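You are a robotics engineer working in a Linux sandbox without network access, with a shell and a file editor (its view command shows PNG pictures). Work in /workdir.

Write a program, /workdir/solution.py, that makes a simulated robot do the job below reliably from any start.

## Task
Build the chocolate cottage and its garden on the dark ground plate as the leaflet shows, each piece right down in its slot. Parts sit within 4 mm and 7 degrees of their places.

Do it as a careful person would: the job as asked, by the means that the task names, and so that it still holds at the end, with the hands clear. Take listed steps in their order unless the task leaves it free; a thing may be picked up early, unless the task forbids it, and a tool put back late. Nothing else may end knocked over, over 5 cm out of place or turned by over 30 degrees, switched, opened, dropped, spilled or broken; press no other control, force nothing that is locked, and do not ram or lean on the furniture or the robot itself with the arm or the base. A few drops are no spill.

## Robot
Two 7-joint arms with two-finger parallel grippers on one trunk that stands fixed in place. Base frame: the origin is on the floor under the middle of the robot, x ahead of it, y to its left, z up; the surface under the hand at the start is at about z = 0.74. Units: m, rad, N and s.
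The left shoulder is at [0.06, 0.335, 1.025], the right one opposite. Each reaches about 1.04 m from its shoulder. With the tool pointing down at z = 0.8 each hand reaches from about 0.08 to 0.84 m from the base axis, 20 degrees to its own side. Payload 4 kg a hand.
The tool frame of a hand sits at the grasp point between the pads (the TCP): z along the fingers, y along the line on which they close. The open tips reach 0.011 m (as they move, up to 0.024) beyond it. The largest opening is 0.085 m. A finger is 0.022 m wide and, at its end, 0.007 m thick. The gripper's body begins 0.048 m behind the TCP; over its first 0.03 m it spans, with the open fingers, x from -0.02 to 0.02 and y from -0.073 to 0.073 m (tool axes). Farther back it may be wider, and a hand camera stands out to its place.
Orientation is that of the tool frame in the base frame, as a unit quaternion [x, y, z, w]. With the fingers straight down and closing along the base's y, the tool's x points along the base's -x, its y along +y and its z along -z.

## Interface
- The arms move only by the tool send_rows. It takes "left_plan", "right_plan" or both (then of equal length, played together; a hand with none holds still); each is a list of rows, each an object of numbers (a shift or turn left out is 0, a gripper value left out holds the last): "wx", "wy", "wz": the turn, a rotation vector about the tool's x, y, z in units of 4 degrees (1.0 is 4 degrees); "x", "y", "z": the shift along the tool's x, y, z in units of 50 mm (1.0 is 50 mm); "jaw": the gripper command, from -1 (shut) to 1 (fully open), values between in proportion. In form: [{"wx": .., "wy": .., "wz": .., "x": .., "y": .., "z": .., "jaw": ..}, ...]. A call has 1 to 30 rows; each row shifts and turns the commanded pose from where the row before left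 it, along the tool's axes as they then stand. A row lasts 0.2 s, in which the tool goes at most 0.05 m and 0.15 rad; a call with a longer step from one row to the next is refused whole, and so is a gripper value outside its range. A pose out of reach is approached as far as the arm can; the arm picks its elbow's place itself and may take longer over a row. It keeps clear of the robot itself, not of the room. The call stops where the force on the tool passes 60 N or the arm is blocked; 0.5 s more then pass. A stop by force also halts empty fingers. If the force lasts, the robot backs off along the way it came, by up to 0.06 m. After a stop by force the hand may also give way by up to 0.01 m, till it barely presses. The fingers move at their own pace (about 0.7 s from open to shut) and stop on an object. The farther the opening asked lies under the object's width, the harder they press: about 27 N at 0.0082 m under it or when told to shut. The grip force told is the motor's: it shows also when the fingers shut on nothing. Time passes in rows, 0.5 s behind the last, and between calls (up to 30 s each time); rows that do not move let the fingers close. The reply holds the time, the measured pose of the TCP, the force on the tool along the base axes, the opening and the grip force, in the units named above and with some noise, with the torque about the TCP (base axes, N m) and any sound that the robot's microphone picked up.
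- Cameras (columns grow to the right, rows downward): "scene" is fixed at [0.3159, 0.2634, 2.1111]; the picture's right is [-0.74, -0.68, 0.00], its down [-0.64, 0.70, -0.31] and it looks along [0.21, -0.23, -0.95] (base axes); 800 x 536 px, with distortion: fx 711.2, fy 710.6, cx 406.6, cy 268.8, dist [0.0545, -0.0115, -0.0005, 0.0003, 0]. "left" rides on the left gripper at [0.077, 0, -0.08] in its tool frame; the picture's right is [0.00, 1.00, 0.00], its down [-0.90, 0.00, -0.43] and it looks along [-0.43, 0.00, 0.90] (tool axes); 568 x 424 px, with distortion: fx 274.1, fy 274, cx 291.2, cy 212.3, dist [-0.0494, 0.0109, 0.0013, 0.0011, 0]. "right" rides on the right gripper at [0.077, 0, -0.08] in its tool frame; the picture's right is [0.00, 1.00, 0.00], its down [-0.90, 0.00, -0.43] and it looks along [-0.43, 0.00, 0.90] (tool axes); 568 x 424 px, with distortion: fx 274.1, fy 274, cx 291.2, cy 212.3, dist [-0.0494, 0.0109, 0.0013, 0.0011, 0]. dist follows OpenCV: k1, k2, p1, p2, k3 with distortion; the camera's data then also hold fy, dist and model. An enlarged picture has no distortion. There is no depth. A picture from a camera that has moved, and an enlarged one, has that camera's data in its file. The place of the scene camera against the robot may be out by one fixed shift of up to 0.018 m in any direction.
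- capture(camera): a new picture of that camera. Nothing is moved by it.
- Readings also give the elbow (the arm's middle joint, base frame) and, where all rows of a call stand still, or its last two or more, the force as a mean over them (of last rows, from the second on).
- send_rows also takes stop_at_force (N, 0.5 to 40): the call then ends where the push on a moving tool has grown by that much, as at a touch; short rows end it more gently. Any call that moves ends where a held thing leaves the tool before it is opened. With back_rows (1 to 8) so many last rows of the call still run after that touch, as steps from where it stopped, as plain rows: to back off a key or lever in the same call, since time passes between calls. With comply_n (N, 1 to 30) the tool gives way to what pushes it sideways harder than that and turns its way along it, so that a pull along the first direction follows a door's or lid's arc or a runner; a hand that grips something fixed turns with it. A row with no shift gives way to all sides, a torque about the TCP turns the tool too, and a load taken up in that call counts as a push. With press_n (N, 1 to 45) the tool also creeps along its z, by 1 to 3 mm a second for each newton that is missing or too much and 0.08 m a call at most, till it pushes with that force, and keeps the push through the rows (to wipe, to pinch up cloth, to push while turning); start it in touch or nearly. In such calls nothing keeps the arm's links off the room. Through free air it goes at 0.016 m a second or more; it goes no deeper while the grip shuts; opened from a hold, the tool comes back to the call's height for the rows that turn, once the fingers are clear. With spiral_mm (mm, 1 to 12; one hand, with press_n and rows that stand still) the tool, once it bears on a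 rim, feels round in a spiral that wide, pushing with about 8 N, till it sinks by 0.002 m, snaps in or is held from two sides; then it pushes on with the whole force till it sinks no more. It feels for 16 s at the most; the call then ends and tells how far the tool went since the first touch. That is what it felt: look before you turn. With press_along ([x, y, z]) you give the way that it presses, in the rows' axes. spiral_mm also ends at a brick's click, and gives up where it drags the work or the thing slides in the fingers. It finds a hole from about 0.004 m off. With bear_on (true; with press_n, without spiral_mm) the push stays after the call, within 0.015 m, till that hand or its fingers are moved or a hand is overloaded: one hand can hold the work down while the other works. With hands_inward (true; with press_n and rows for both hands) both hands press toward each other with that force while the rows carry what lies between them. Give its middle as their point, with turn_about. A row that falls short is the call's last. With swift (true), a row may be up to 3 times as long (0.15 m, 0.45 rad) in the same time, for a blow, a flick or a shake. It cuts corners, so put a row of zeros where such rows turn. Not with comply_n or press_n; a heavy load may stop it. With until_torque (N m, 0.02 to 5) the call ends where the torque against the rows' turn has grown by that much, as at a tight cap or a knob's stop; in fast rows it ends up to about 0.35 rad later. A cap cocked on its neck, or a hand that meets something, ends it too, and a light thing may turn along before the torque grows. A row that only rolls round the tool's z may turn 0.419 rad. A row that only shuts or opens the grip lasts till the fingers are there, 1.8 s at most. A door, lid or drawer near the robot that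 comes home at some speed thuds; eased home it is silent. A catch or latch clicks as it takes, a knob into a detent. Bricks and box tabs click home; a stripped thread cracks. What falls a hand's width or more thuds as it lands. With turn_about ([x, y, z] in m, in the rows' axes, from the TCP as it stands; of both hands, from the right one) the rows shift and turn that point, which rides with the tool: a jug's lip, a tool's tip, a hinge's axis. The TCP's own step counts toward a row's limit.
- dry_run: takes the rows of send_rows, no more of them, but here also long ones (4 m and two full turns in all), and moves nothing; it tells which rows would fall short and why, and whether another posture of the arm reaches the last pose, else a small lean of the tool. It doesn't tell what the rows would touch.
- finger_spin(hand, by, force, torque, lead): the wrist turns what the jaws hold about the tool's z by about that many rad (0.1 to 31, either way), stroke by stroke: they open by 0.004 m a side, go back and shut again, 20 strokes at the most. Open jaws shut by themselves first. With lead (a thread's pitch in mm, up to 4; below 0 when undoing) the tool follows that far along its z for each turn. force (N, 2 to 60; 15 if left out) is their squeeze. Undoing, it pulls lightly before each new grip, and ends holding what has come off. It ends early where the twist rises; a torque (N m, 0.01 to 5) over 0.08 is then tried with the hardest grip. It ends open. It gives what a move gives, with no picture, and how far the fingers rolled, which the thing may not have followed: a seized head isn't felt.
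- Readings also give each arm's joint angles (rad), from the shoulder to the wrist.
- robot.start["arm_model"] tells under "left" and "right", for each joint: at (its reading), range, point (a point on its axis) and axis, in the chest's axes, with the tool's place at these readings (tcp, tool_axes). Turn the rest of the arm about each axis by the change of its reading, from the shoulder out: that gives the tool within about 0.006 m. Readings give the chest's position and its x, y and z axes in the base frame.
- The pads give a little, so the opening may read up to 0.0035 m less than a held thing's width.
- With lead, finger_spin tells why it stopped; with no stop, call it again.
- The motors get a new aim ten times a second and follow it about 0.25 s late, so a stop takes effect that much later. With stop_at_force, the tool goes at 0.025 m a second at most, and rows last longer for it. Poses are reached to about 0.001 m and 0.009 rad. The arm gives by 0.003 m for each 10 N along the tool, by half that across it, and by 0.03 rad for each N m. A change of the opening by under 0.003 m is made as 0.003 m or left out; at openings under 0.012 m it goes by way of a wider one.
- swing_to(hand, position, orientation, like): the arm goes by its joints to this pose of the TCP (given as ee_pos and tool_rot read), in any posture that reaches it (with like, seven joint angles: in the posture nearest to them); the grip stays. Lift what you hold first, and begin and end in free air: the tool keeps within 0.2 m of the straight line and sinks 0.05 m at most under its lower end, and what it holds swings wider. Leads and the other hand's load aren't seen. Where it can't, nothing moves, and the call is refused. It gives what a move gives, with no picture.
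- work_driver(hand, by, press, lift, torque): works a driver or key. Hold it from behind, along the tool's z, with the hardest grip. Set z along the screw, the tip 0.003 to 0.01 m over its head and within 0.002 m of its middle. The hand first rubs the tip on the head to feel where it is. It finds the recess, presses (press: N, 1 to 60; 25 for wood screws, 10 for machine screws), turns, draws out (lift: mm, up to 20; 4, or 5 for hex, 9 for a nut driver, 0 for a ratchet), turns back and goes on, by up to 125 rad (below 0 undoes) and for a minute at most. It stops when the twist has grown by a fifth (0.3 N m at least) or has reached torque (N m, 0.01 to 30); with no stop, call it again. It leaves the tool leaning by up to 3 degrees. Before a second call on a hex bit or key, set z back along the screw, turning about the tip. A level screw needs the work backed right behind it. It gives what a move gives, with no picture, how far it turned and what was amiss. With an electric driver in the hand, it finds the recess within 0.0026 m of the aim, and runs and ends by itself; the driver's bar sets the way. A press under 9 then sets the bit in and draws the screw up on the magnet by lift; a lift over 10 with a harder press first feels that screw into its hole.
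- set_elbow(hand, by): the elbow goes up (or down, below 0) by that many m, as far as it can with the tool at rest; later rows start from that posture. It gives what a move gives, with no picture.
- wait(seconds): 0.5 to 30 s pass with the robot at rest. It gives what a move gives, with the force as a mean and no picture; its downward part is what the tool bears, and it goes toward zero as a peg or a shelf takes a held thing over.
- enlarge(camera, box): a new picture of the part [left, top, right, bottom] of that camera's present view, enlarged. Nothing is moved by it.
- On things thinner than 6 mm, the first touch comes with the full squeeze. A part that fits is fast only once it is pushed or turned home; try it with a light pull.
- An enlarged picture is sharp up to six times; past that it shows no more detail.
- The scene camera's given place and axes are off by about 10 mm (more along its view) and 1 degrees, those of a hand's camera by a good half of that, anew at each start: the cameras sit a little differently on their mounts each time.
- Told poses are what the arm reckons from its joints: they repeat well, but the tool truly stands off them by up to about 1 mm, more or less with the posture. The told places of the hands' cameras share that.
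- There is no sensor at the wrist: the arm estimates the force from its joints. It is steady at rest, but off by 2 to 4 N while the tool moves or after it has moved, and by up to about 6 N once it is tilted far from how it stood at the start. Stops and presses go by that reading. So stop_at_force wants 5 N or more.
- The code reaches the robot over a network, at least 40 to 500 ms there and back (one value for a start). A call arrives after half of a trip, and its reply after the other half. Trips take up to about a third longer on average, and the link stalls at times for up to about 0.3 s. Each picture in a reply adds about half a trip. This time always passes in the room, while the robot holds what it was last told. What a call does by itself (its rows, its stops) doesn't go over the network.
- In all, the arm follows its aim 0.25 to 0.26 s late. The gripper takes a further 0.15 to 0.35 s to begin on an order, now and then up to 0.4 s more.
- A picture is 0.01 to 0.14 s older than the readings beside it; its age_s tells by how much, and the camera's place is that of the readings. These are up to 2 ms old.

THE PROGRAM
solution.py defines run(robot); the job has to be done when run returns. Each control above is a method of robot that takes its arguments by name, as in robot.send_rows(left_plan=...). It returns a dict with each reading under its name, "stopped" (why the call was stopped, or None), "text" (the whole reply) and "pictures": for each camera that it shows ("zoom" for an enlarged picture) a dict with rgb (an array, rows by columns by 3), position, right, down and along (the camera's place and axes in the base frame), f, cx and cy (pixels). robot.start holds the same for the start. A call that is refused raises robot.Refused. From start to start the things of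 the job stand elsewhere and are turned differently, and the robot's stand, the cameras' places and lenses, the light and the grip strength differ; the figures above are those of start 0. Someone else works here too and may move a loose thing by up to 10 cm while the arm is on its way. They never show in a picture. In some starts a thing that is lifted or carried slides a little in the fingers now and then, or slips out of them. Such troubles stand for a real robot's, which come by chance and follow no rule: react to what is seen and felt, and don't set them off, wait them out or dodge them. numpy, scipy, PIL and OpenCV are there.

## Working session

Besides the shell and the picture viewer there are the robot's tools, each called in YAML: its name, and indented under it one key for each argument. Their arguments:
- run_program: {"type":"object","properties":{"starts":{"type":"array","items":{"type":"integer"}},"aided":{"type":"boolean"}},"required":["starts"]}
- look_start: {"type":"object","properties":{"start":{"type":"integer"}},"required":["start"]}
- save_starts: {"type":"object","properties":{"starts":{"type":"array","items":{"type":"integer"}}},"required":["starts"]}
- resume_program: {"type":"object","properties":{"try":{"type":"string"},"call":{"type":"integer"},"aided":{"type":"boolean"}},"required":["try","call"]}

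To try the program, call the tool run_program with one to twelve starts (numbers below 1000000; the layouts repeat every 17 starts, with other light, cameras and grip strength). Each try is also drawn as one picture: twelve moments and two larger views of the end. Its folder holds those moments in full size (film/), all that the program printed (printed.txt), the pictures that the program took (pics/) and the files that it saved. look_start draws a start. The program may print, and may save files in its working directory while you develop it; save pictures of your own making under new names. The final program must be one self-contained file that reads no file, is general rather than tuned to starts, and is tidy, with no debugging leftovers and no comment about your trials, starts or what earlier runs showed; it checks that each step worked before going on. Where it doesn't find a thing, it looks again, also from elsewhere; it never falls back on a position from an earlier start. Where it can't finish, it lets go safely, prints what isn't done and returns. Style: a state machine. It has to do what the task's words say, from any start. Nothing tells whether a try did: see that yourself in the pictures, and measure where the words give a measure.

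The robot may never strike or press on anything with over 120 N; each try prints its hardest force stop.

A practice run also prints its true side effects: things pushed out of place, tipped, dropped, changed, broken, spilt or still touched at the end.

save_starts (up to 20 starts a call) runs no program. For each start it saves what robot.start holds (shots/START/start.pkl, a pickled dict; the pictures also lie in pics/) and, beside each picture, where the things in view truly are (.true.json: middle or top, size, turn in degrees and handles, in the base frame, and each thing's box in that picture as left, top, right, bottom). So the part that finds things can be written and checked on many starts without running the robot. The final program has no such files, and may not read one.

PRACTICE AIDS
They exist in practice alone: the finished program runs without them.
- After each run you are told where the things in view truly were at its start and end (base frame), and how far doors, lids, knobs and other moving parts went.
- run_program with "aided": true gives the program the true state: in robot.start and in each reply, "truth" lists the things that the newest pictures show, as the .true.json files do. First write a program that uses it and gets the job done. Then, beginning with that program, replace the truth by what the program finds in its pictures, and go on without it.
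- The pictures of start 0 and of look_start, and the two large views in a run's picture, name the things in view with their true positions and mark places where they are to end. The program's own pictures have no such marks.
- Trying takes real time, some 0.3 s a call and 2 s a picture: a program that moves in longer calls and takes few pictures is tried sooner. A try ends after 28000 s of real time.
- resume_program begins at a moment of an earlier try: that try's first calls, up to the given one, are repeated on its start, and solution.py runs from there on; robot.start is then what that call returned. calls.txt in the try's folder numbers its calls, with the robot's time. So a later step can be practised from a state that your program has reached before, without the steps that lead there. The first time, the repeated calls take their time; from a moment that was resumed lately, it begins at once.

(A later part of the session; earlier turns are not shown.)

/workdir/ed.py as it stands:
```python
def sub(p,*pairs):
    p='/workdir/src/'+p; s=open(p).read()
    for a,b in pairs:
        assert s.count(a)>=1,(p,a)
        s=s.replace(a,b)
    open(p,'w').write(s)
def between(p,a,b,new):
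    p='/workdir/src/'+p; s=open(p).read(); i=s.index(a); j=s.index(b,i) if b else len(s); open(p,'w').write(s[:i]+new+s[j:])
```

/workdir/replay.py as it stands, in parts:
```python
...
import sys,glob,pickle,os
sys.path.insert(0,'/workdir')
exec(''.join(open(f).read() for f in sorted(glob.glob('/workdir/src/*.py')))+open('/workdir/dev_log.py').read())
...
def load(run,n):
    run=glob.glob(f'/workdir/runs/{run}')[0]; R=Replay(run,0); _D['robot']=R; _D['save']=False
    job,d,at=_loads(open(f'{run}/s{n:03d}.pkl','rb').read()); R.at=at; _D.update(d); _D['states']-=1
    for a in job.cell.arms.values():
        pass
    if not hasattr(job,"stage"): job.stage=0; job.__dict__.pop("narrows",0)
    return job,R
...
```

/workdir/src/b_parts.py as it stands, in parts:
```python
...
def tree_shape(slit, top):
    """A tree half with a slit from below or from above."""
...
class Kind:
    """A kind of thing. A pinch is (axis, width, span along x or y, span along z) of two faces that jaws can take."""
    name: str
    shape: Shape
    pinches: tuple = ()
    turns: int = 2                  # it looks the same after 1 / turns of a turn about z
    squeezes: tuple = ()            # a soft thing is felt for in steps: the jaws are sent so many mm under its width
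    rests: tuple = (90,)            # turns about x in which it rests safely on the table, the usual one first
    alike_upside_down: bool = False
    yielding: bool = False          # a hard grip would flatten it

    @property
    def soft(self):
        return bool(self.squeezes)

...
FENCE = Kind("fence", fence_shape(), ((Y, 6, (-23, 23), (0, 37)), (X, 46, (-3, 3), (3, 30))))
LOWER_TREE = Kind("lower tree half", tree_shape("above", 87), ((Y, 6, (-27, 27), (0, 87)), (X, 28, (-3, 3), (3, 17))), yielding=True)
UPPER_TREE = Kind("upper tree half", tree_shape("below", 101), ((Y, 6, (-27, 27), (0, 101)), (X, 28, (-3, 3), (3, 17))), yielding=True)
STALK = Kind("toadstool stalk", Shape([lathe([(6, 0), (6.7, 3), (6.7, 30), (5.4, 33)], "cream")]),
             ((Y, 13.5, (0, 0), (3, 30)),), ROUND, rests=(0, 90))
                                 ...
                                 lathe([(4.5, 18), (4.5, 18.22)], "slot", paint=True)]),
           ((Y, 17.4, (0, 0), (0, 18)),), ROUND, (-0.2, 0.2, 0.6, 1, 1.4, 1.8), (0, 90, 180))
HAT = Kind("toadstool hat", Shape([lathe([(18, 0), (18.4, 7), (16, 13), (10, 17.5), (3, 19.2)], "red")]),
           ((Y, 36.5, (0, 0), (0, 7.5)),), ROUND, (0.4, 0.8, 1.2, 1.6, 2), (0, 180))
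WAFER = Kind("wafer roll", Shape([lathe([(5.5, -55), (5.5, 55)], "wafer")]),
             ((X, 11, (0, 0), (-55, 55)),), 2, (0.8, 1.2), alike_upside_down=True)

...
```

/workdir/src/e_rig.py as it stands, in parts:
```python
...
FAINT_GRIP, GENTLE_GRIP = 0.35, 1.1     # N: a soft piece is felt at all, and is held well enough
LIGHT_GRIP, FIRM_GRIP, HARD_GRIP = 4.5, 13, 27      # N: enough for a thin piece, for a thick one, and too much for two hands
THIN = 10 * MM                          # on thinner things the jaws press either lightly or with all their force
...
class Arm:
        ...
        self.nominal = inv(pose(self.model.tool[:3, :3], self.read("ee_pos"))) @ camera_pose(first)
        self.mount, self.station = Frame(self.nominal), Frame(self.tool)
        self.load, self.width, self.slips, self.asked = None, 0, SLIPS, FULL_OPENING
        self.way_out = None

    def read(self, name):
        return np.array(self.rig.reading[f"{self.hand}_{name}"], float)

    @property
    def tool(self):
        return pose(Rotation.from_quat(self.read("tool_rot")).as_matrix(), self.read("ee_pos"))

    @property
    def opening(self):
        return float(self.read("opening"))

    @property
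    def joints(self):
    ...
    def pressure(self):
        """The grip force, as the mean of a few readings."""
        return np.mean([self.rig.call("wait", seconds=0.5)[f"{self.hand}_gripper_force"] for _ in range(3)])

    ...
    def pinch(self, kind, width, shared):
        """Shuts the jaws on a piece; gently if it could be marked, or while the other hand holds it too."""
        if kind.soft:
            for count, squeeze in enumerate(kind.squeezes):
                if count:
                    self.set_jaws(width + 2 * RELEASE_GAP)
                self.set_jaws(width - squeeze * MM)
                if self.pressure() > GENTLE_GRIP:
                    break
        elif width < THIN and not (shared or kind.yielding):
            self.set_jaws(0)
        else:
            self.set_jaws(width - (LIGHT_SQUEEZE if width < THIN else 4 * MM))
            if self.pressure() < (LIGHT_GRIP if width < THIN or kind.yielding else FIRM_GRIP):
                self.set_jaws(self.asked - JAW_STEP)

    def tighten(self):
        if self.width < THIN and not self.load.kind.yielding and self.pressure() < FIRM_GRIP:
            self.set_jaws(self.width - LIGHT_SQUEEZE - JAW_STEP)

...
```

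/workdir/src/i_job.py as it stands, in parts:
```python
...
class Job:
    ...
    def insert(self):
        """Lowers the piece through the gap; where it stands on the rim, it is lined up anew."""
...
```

```bash
cd /workdir; cat > /tmp/e4.py <<'E'
import sys; sys.path.insert(0,'/workdir')
from ed import *
s=open('/workdir/src/b_parts.py').read(); print([l for l in s.splitlines() if 'yielding' in l or 'squeezes' in l])
between('b_parts.py','    squeezes: tuple = ()','    @property\n    def round','''    squeezes: tuple = ()            # what a hard grip would mark is felt for: the jaws are sent so many mm under its width
    rests: tuple = (90,)            # turns about x in which it rests safely on the table, the usual one first
    soft: bool = False
    alike_upside_down: bool = False

''')
between('b_parts.py','LOWER_TREE = Kind','STALK = Kind','''LOWER_TREE, UPPER_TREE = (Kind(name, tree_shape(slit, top), ((Y, 6, (-27, 27), (0, top)), (X, 28, (-3, 3), (3, 17))), 2, (1, 1.5, 2, 2.5, 3, 4))
                          for name, slit, top in (("lower tree half", "above", 87), ("upper tree half", "below", 101)))
''')
sub('b_parts.py',('(0, 90, 180))\nHAT','(0, 90, 180), soft=True)\nHAT'),('2), (0, 180))\nWAFER','2), (0, 180), soft=True)\nWAFER'),('(0.8, 1.2), alike_upside_down=True)','(0.8, 1.2), soft=True, alike_upside_down=True)'))
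sub('e_rig.py',('''        if kind.soft:
            for count''','''        if kind.squeezes:
            for count'''),('if self.pressure() > GENTLE_GRIP:','if self.pressure() > (GENTLE_GRIP if kind.soft else 2 * GENTLE_GRIP):'),
 ('elif width < THIN and not (shared or kind.yielding):','elif width < THIN and not shared:'),
 ('(LIGHT_GRIP if width < THIN or kind.yielding else FIRM_GRIP)','(LIGHT_GRIP if width < THIN else FIRM_GRIP)'),
 ('not self.load.kind.yielding and','not self.load.kind.squeezes and'))
E
python3 /tmp/e4.py; grep -n "yielding\|soft" src/*.py | cut -c1-150; OMP_NUM_THREADS=1 python3 replay.py 029_start64 153 | tail -8
```

```text
['    squeezes: tuple = ()            # a soft thing is felt for in steps: the jaws are sent so many mm under its width', '    yielding: bool = False          # a hard grip would flatten it', '        return bool(self.squeezes)', 'LOWER_TREE = Kind("lower tree half", tree_shape("above", 87), ((Y, 6, (-27, 27), (0, 87)), (X, 28, (-3, 3), (3, 17))), yielding=True)', 'UPPER_TREE = Kind("upper tree half", tree_shape("below", 101), ((Y, 6, (-27, 27), (0, 101)), (X, 28, (-3, 3), (3, 17))), yielding=True)']
src/b_parts.py:109:    soft: bool = False
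src/b_parts.py:163:           ((Y, 17.4, (0, 0), (0, 18)),), ROUND, (-0.2, 0.2, 0.6, 1, 1.4, 1.8), (0, 90, 180), soft=True)
src/b_parts.py:165:           ((Y, 36.5, (0, 0), (0, 7.5)),), ROUND, (0.4, 0.8, 1.2, 1.6, 2), (0, 180), soft=True)
src/b_parts.py:167:             ((X, 11, (0, 0), (-55, 55)),), 2, (0.8, 1.2), soft=True, alike_upside_down=True)
src/e_rig.py:9:FAINT_GRIP, GENTLE_GRIP = 0.35, 1.1     # N: a soft piece is felt at all, and is held well enough
src/e_rig.py:107:        if self.load and not self.load.kind.soft and not self.holds():
src/e_rig.py:173:                if self.pressure() > (GENTLE_GRIP if kind.soft else 2 * GENTLE_GRIP):
src/e_rig.py:214:            tool, -3 * MM * (not piece.kind.soft)), 2 * MM), stop_at_force=6)
src/f_plan.py:38:            lever = np.linalg.norm((patch[inside].mean(0) - centre) * ((40, 0, 40) if kind.soft else (18, 0, 2.4)))
   815 send_ r n7  [630.6  30.2 797.2] F [-1.  0.  3.] open 5.9 38.0 t 1506 STOP stopped in row 6 (right hand): the force on the tool changed by as much as was asked; the commanded pose now lies on the row's line, as far along as t 
      agree ground plate 0.92 n279 pic243 [ 0.5  0.2 -0.1  0.   0.  -0. ] [-0.  -0.  -0.7  0.1 -0.   0. ]
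      agree fence 0.78 n119 pic243
      agree fence 0.78 n118 pic243
      agree fence 0.82 n101 pic243
      agree fence 0.78 n119 pic243
    MEASURE h 9.0 stray 0.68 off [-0.53 -0.25  8.96  0.1   0.19 -0.41] inhand [-0.9   0.44 -0.35  0.51  0.03 -2.11] plate [700.02 -61.59 -94.36]
10 overlays
```

View /workdir/v/o0.png

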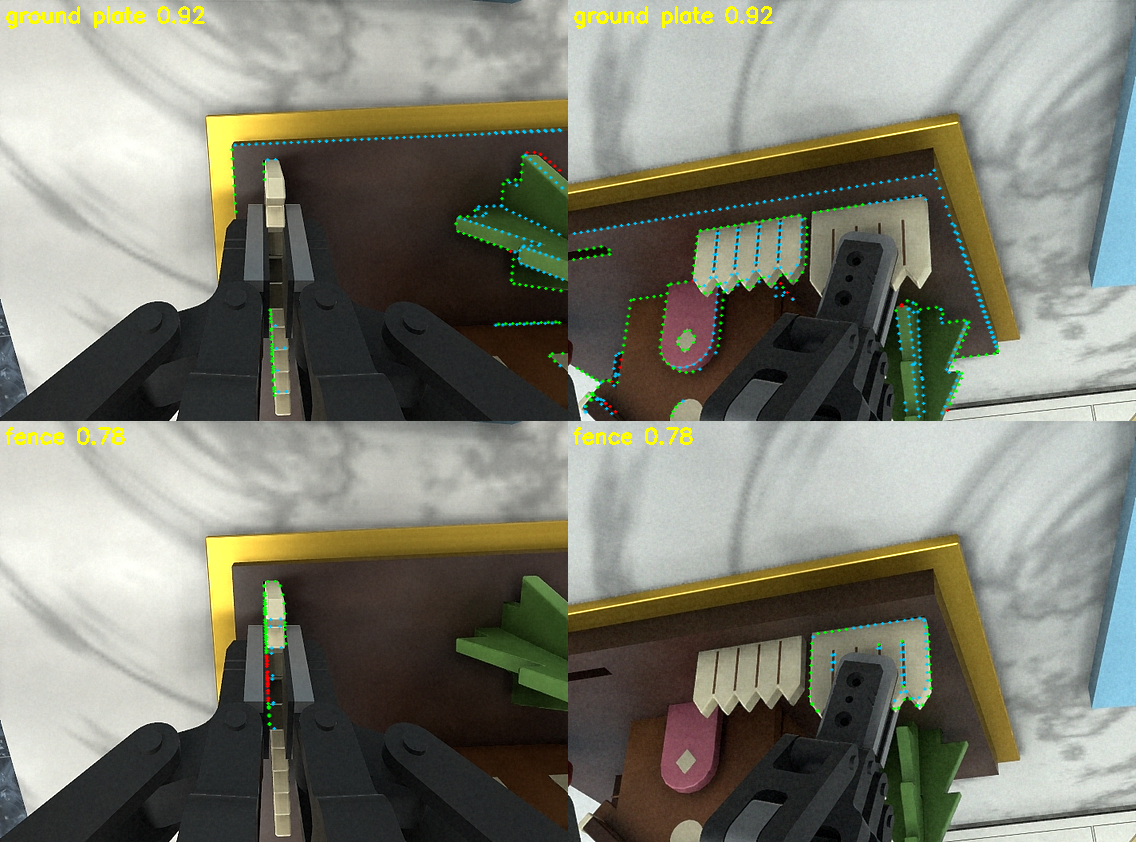

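```bash
cd /workdir; wc -l src/*.py; ls runs | tail -20
```

```text
   311 src/a_geometry.py
   274 src/b_parts.py
    96 src/c_arm.py
   212 src/d_vision.py
   102 src/d_vision2.py
   129 src/d_vision3.py
   234 src/e_rig.py
   254 src/f_plan.py
   113 src/f_plan2.py
    98 src/f_plan3.py
   149 src/g_route.py
   385 src/h_cell.py
   404 src/i_job.py
  2761 total
025_start41
025_start46
026_start49
026_start50
026_start51
026_start52
026_start53
026_start54
026_start55
026_start56
027_start51
028_start51
029_start57
029_start58
029_start59
029_start60
029_start61
029_start62
029_start63
029_start64
```

```bash
cd /workdir; cat src/h_cell.py
```

```text
# ---------------------------------------------------------------- the work cell

TABLE_HEIGHT = 0.74
HEADROOM = 0.14         # nothing on the table stands higher, but for the leaflet at its back
TABLE = Shape([box((400, 1300), (-800, 800), (-40, 0), "table", exact=False)])
BACKDROP = Shape([plank([(0, 0), (160, 340), (400, 340), (400, 0)], 800, "table", exact=False)])
MOUNT_DOUBT, STATION_DOUBT = (6, 6, 6, 0.6, 0.6, 0.6), (0.8, 0.8, 0.8, 0.15, 0.15, 0.15)
SURE, CERTAIN = 0.7, 0.85       # the share of its edges that a thing has to show to be found again, or at first


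def misfits(kind):
    """Doubts about a piece that should stand in its place, in its own axes; one end of a panel's foot may stand on the slot's rim."""
    length, thickness = np.ptp(kind.shape.corners[kind.shape.corners[:, 2] < 4 * MM, :2], axis=0) / MM
    depth, sides = PLATE_TOP - SLOT_FLOOR, (1, -1) if length > 3 * thickness else ()
    cocked = [(0.12, (2, 0.6, 1, 1, 1.5, 1), standing(-3 * side, 0, depth / 2) @ turn(Y, side * depth / length / DEG)) for side in sides]
    return [(0, (0.6, 0.6, 0.4, 0.4, 0.4, 1), np.eye(4)), (0.1, (2, 2, 2, 2, 2, 3), np.eye(4)), *cocked,
            (0.17, (4, 4, 6, 10, 6, 6), np.eye(4))]


def halo(shape, T, margin):
    """Corners of a box round the shape at this pose."""
    return apply(T, shape.frame + np.sign(shape.frame - shape.middle) * margin)


class Cell:
    """The two arms and what is known of the things on the table."""

    def __init__(self, robot):
        self.rig = Rig(robot)
        self.arms = {hand: Arm(self.rig, hand) for hand in HANDS}
        self.table = Thing(TABLE, shift(Z * TABLE_HEIGHT))
        self.missing = [Thing(kind.shape, np.eye(4), kind=kind) for kind in [PLATE, *RACKS, *LOOSE]]
        self.plate, self.strays, self.doubt = self.missing[0], set(), MOUNT_DOUBT
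        self.inventory = self.missing + [Thing(kind.shape, standing(x, y, RACK_FLOOR), root, kind)
                                         for root in self.missing for kind, x, y in RACKS.get(root.kind, ())]

    @property
    def things(self):
        """All that stands on the table at a known place."""
        return [t for t in self.inventory if t.chain[0] in self.inventory and t.chain[0] not in self.missing]

    @property
    def level(self):
        return self.table.pose[2, 3]

    @property
    def floor(self):
        return self.level + HEADROOM

    def family(self, root):
        return [thing for thing in self.inventory if root in thing.chain]

    def other(self, arm):
        return self.arms[OTHER[arm.hand]]

    def backdrop(self, points):
        """A leaning wall right behind the plate and these points, where the leaflet may stand."""
        return Thing(BACKDROP, shift((np.vstack([points, self.plate.corners])[:, 0].max() + 0.025, 0, self.level)))

    def lose(self, thing, astray=False):
        """Forgets where the thing is. A stray may lie anyhow, and is taken before the others of its kind."""
        thing.put(thing.pose)
        self.missing.append(thing)
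        self.strays |= {thing} if astray else set()

    # ------------------------------------------------------------ moving

    def router(self, arm, low=False):
        scene = arm, self.other(arm), self.things + [self.table], self.floor
        return Carrier(*scene, Relief(self.things, self.plate, self.level)) if low else Router(*scene)

    def reach(self, arm, goal, posture, apart=0.02, low=False):
        """Takes the tool to the goal if there is a way, and if the other hand is so far from it."""
        hems_in = -arm.side * goal[1, 3] > ACROSS and not self.is_parked(self.other(arm))
        if hems_in or not self.router(arm).arms_are_apart(posture, [goal], apart):
            return False
        detour, departed = False, False
        while True:
            legs = self.router(arm, low).route(arm.tool, arm.joints, goal, posture, detour)
            if legs is None:
                break
            if legs[0][1] is None and len(legs) > 1 and not departed:
                arm.go(legs[0][0])
                departed = True
                continue
            try:
                for target, q in legs:
                    arm.go(target) if q is None else arm.swing(target, q)
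                return True
            except Refusal:
                if detour:
                    break
                detour = True
        return False

    def travel(self, arm, goal, posture):
        """Takes the tool to the goal, with a load low if it can; the other arm makes way if it has to."""
        other = self.other(arm)
        if arm.side * (other.tool[1, 3] - goal[1, 3]) > 0.03:
            self.park(other)
        for low in (True, False) if arm.load else (False,):
            if self.reach(arm, goal, posture, low=low) or self.park(other) and self.reach(arm, goal, posture, low=low):
                return
        if not (self.park(arm) and self.park(other) and self.reach(arm, goal, posture)):
            raise Setback(f"the {arm.hand} arm finds no free way")

    @staticmethod
    def is_parked(arm):
        return np.abs(arm.model.rest(arm.joints[6]) - arm.joints).max() < 0.2

    def park(self, arm):
        posture = arm.model.rest(arm.joints[6])
        return self.is_parked(arm) or self.reach(arm, arm.model.forward(posture)[0][0], posture)

    def easiest(self, arm, tool):
        """The posture for a tool pose that is least awkward and least far, with its cost."""
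        options = [(strain + 0.2 * np.abs(track[0] - arm.joints).max(), track[0]) for strain, track in arm.model.postures([tool])]
        return min(options, key=lambda option: option[0], default=(np.inf, None))

    def outlook(self, arm, focus, distance, *angles):
        """A list of the nearest tool pose, from this distance on, that looks at the focus from high enough and in reach."""
        tools = np.array([lookout(arm, focus, distance + more, *angles) for more in np.arange(0, 0.16, 0.025)])
        return list(tools[(swept(arm.outline, tools)[..., 2].min(1) > self.floor) & (arm.model.spare_reach(tools) > 0.025)][:1])

    def face(self, arm, focus, distance, elevation, azimuth, rolls=(0, 60, -60)):
        """Points the arm's camera at the focus, about as asked; false if it can't."""
        options = []
        for lower, roll in product((0, 10, 20), rolls):
            for tool in self.outlook(arm, focus, distance, elevation - lower, azimuth, roll):
                cost, posture = self.easiest(arm, tool)
                cost += lower / 10 + 0.4 * bool(roll) + 10 * np.linalg.norm(tool[:3, 3] - focus)
                options += [(cost, tool, posture)] * (posture is not None)
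        return any(self.reach(arm, tool, posture) or self.park(self.other(arm)) and self.reach(arm, tool, posture)
                   for _, tool, posture in sorted(options, key=lambda option: option[0])[:3])

    def lay_down(self, arm):
        """Lowers the load, however it is held, onto a free part of the table, and lets it go."""
        piece, points, relief = arm.load, arm.outline, Relief(self.things, self.plate, self.level)
        middle, lowest = piece.middle, apply(arm.tool, points)[:, 2].min()
        places = np.array(list(product(np.arange(0.52, 0.8, 0.02), np.arange(-0.5, 0.51, 0.02))))
        for place in places[np.argsort(relief.harm(places) + 2 * np.linalg.norm(places - middle[:2], axis=1))]:
            spot = shift(np.r_[place - middle[:2], self.level - lowest]) @ arm.tool
            above = raised(spot, HEADROOM)
            if arm.model.spare_reach(np.array([spot, above])).min() > 0.02:
                room = clearance(points, line(above, spot), self.things, 0.02).min()
                posture = self.easiest(arm, above)[1] if room > 0.015 else None
                if posture is not None:
                    self.travel(arm, above, posture)
                    arm.way_out = 0.03, above[2, 3]
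                    arm.set_down(spot)
                    self.lose(piece, astray=True)
                    return arm.withdraw()
        raise Setback("there is no room to lay the piece down")

    def doubt_meter(self, holder, part):
        """A function that tells how unsure the load's corners are at this pose, for a pose of the watching hand."""
        arm, ghost = self.other(holder), Thing(holder.load.shape, part).loosen((1, 1, 1, 1, 1, 1))
        tool = part @ inv(holder.load.local)
        things = self.things + holder.forearm_at(tool) + [Thing(hand_at(holder.opening), tool)]
        known = information(holder.sight(tool, things, 2), ghost) + np.diag((4 * ghost.spread) ** -2.0)
        known[5, 5] += 1e6 * (holder.load.kind.turns == ROUND)
        levers = [np.c_[np.eye(3), np.cross(corner - ghost.middle, np.eye(3))] for corner in apply(part, ghost.shape.frame)]

        def doubt(spot):
            covariance = np.linalg.inv(known + information(arm.sight(spot, things + [Thing(hand_at(arm.opening), spot)], 2), ghost))
            return np.sqrt(max(np.trace(lever @ covariance @ lever.T) for lever in levers))
        return doubt

    def watch(self, holder, part, path):
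        """Brings the free hand to where its camera tells most about the load, here and at that pose, clear of the path."""
        arm, shape = self.other(holder), holder.load.shape
        busy = [Thing(hand_at(holder.opening + 2 * RELEASE_GAP), T) for T in path] + holder.forearm_at(path[0]) + holder.body
        there, here = self.doubt_meter(holder, part), self.doubt_meter(holder, holder.load.pose)
        outline, options = arm.outline, []
        spots = [lookout(arm, apply(part, shape.middle), *angles) for angles in product((0.23, 0.3), (30, 44, 60), range(-60, 121, 20))]
        for spot in [arm.tool] + spots:
            sight = arm.sight(spot, [])
            if (arm.model.spare_reach(spot) > 0.03 and apply(spot, outline)[:, 2].min() > self.floor - 0.005
                    and sight.shows(sight.project(halo(shape, part, 0.03))[0]).all()
                    and clearance(outline, spot, busy + [self.backdrop(part[:3, 3])], 0.04)[0] > 0.03):
                options.append(((there(spot) + 0.1 * here(spot)) / (0.3 * MM) + 0.3 * bool(gap(spot, arm.tool)[0] > MM), spot))
        options = sorted(options, key=lambda option: option[0])[:12]
        options = [(cost + extra / 2, spot, q) for cost, spot in options for extra, q in [self.easiest(arm, spot)] if q is not None]
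        for _, spot, posture in sorted(options, key=lambda option: option[0]):
            staying = gap(spot, arm.tool)[0] < MM
            if distances(arm.model.bones(arm.joints if staying else posture), busy, 0.09).min() > 0.08:
                if staying or self.reach(arm, spot, posture):
                    return
        if not self.park(arm):
            raise Setback(f"the {arm.hand} hand cannot make way")

    # ------------------------------------------------------------ looking

    def look(self, arm, around=None):
        view = arm.view(self.things + [part for each in self.arms.values() for part in each.body], around)
        view.station.free(self.doubt, arm.mount.local)
        return view

    def register(self, views, root, spread, without=None):
        """Finds a thing that stands on the table anew, near its known place; gives the share of its edges seen."""
        family = [thing for thing in self.family(root) if thing is not without]
        fit(views, [root.loosen((spread, spread, 0, 0, 0, spread * 0.9))], family, rounds=0)
        for view in views:
            fit([view], [view.station], family, rounds=0)
        fit(views, [root] + [view.station for view in views], family, searches=0)
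        return support(views, family)

    def find_plate(self, views, spread):
        if not views or self.register(views, self.plate, spread) < SURE - 0.1:
            self.lose(self.plate)
            raise Setback("the plate is not where it was")

    def look_round(self, spots, distance, count, around=None):
        """Views from the places that show most of the spots, and from different sides."""
        focus, views, seen = spots.mean(0), [], []

        def shown(sight):
            eye = sight.pose[:3, 3]
            free = cast(sight.things, eye, unit(spots - eye))[0] > np.linalg.norm(spots - eye, axis=1) - 2 * MM
            return unit(eye - focus), free & sight.shows(sight.project(spots)[0])

        def gain(option):
            arm, tool, _ = option
            way, worth = shown(arm.sight(tool, self.things + self.other(arm).body))
            for earlier, old in seen:
                worth = worth * np.where(old, 0.1 + 0.5 * min(np.linalg.norm(way - earlier), 1), 1)
            return worth.sum() * (1 if -arm.side * tool[1, 3] < ACROSS else 0.4)

        options = [(arm, tool, angles) for arm in self.arms.values() if not arm.load
                   for angles in product((38, 55, 78), range(-60, 121, 30)) for tool in self.outlook(arm, focus, distance, *angles)]
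        for _ in range(min(count + 6, len(options))):
            arm, _, angles = options.pop(np.argmax([gain(option) for option in options]))
            arm.set_jaws(FULL_OPENING)
            if self.face(arm, focus, distance, *angles):
                views.append(self.look(arm, around))
                fit(views[-1:], [views[-1].station], self.things, rounds=1)
                seen.append(shown(views[-1]))
                if len(views) == count:
                    break
        return views

    def close_looks(self, piece, count, margin=0.03):
        spots = apply(piece.pose, piece.shape.speckle[0][:150])
        return self.look_round(spots, 0.25, count, halo(piece.shape, piece.pose, margin))

    def recheck(self, piece, place, views):
        """Fits a piece anew, in doubt also from elsewhere; unless it is at this place, it is taken as lost."""
        place = piece.kind.nearest(place, piece.pose)
        for last in (False, True):
            piece.put(place, piece.parent)
            views = views + (self.close_looks(piece, 2) if last else [])
            refind(views, piece.free(np.zeros(6)), misfits(piece.kind))
            share, count = agreement(views, [piece])
            if piece.kind.sits_at(piece.pose, place) and (share > 0.5 and count > 15 or last and (share > 0.35 or count <= 15)):
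                piece.put(blend(place, piece.pose, 0.6), piece.parent)
                return True
        self.lose(piece, astray=True)
        return False

    def review(self, views, things):
        """Rechecks the pieces that the views don't show as they should."""
        for thing in things:
            share, count = agreement(views, [thing])
            if thing.kind.pinches and share < 0.5 and count > 30:
                self.recheck(thing, thing.pose, [])

    def identify(self, arm, view, root):
        """Places a missing thing if the view shows it resting as usual, and a close look bears that out."""
        family = self.family(root)
        for poses in guesses(view, root.kind, self.level)[:3]:
            if view.shows(view.project(apply(poses[0], root.shape.skin))[0]).mean() < 0.85:
                continue
            close, verdicts = self.look(arm, halo(root.shape, poses[0], 0.02)), []
            for T in poses:
                root.put(T)
                close.station.change = np.zeros(6)
                fit([close], [root.loosen((6, 6, 0, 0, 0, 7)), close.station], family, searches=2)
                verdicts.append((support([close], family) * (exposure(close, family) > 0.65), root.pose))
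            share, T = max(verdicts, key=lambda verdict: verdict[0])
            if share > CERTAIN:
                root.put(T)
                self.missing.remove(root)
                view.things += family
                for thing in self.things:
                    if thing.parent is None and thing.kind in LOOSE and thing is not root:
                        if distances(thing.corners, family, MM).min() < -2 * MM:
                            self.lose(thing)
                return

    def search(self, wanted):
        """Looks from one place after another for things that rest as usual; pieces that don't show so are strays."""
        last = [t.middle[:2] for t in wanted if t.middle[2] > self.level - 0.1] or [(0.7, 0)] * (self.plate in wanted)
        places = [(y >= 0, x, y, 65, 20) for x, y in last[:1]] + [(y < 0, x, y, 55, 50) for x, y in last[:1]]
        places += [(left, x, y if left else -y, elevation, azimuth) for x, y, elevation, azimuth in (
            (0.7, 0.33, 65, 0), (0.8, 0.15, 55, 40), (0.8, 0.48, 55, -20), (0.6, 0.1, 75, 60), (0.6, 0.5, 75, -30),
            (0.88, 0.3, 50, 10)) for left in (True, False)]
        for left, x, y, elevation, azimuth in places:
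            if not set(wanted) & set(self.missing):
                return
            arm = self.arms["left" if left else "right"]
            if not arm.load:
                arm.set_jaws(FULL_OPENING)
                if self.face(arm, np.array([x, y, self.level]), 0.36, elevation, azimuth):
                    view = self.look(arm)
                    for root in [thing for thing in wanted if thing in self.missing]:
                        self.identify(arm, view, root)
        for thing in set(wanted) & set(self.missing):
            if not thing.kind.pinches:
                raise Setback(f"the {thing.kind.name} is not found")
            self.strays.add(thing)

    def pin_down(self, piece, views):
        """Places a stray if the views show it resting about where it is thought to be."""
        span, verdicts = piece.shape.radius + 0.015, []
        ground = Ground(self.things + [self.table], np.maximum(piece.middle - span, (-1, -1, self.level)), piece.middle + span, piece.shape)
        options = likely_poses(views, piece.kind, ground, [piece.pose])[:5]
        for score, T in options:
            piece.put(piece.kind.levelled(T))
            fit(views, [piece.loosen((2, 2, 2, 4, 4, 4))], [piece], searches=2)
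            share = support(views, [piece]) - 30 * max(ground.unrest(piece.pose[None])[0] - 2 * MM, 0)
            hints = agreement(views, [piece], plain=False)[0] + score / max(options[0][0], 0.1)
            verdicts.append((share + 0.5 * hints, share, piece.pose))
        _, share, T = max(verdicts, key=lambda verdict: verdict[0])
        if share < SURE - 0.05:
            return False
        piece.put(piece.kind.levelled(T))
        under = [base for base in self.things if not base.kind.pinches and np.isfinite(cast([base], piece.middle, -Z[None])[0][0])]
        piece.put(piece.pose, *under[:1])
        self.missing.remove(piece)
        return True

    def hints(self, piece, views, place):
        """Poses round this place, apart from each other, at which the views may show a stray; the leaflet's prints count least."""
        back, found, apart = self.plate.corners[:, 0].max() + 0.03, [], []
        for near, far, worth in ((max(place[0] - 0.2, BENCH[0, 0]), back, 1), (back, place[0] + 0.2, 0.2)):
            if far > near + 0.02 and len(views) > 1:
                low, high = np.array([near, place[1] - 0.2, self.level]), np.array([far, place[1] + 0.2, self.floor])
                ground = Ground(self.things + [self.table], low, high, piece.shape)
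                found += [(score * worth, T) for score, T in likely_poses(views, piece.kind, ground, [piece.pose])]
        for score, T in sorted(found, key=lambda entry: -entry[0]):
            if score > 0.007 and all(np.linalg.norm(apply(T - old, piece.shape.middle)) > 0.03 for old in apart):
                apart.append(T)
        return apart[:3]

    def hunt(self, piece):
        """Finds a stray however it lies, beginning where it was last, and makes sure of the pieces near it."""
        last, before = np.clip(piece.middle[:2], *BENCH + [(0.14, 0.1), (-0.2, -0.1)]), piece.pose
        places = sorted(product((0.6, 0.8), np.arange(-0.48, 0.49, 0.24)), key=lambda place: np.linalg.norm(place - last))
        for place in [last, *np.array(places)]:
            spots = np.array([(*place + step, self.level + 0.02) for step in product(np.linspace(-0.13, 0.13, 11), repeat=2)])
            views = self.look_round(spots, 0.32, 4)
            for T in self.hints(piece, views, place):
                piece.put(T)
                views = self.close_looks(piece, 3) + views
                if self.pin_down(piece, views[:3]):
                    for view in views:
                        view.things.append(piece)
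                    for thing in self.things:
                        if thing.kind.pinches and thing is not piece and cdist([thing.middle[:2]], [last, piece.middle[:2]]).min() < 0.13:
                            self.recheck(thing, thing.pose, views)
                    return
            piece.put(before)
        raise Setback(f"the {piece.kind.name} is not found")

    def calibrate(self):
        """Finds from views of the plate how the cameras sit and how high the table is."""
        views = []
        for arm in self.arms.values():
            before = len(views)
            for elevation, azimuth, roll in ((62, 10, 0), (42, -25, 0), (62, 10, -115), (42, 75, 0)):
                if self.face(arm, self.plate.middle, 0.29, elevation, azimuth, [roll * arm.side]):
                    view = self.look(arm)
                    fit([view], [view.station.allow((8, 8, 8, 1, 1, 1))], [self.plate], searches=2)
                    if agreement([view], [self.plate])[0] > SURE:
                        views.append(view)
            if len(views) - before < 3:
                self.lose(self.plate)
                raise Setback(f"the {arm.hand} camera does not show the plate where it was")
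            self.park(arm)
        frames = [arm.mount.free(MOUNT_DOUBT) for arm in self.arms.values()] + [self.plate.loosen((10, 10, 3, 0, 0, 2))]
        fit(views, frames + [view.station.allow((0.5, 0.5, 0.5, 0.08, 0.08, 0.08)) for view in views], [self.plate], 0, 3)
        self.table.put(shift(Z * self.plate.pose[2, 3]))
        self.doubt = STATION_DOUBT
```

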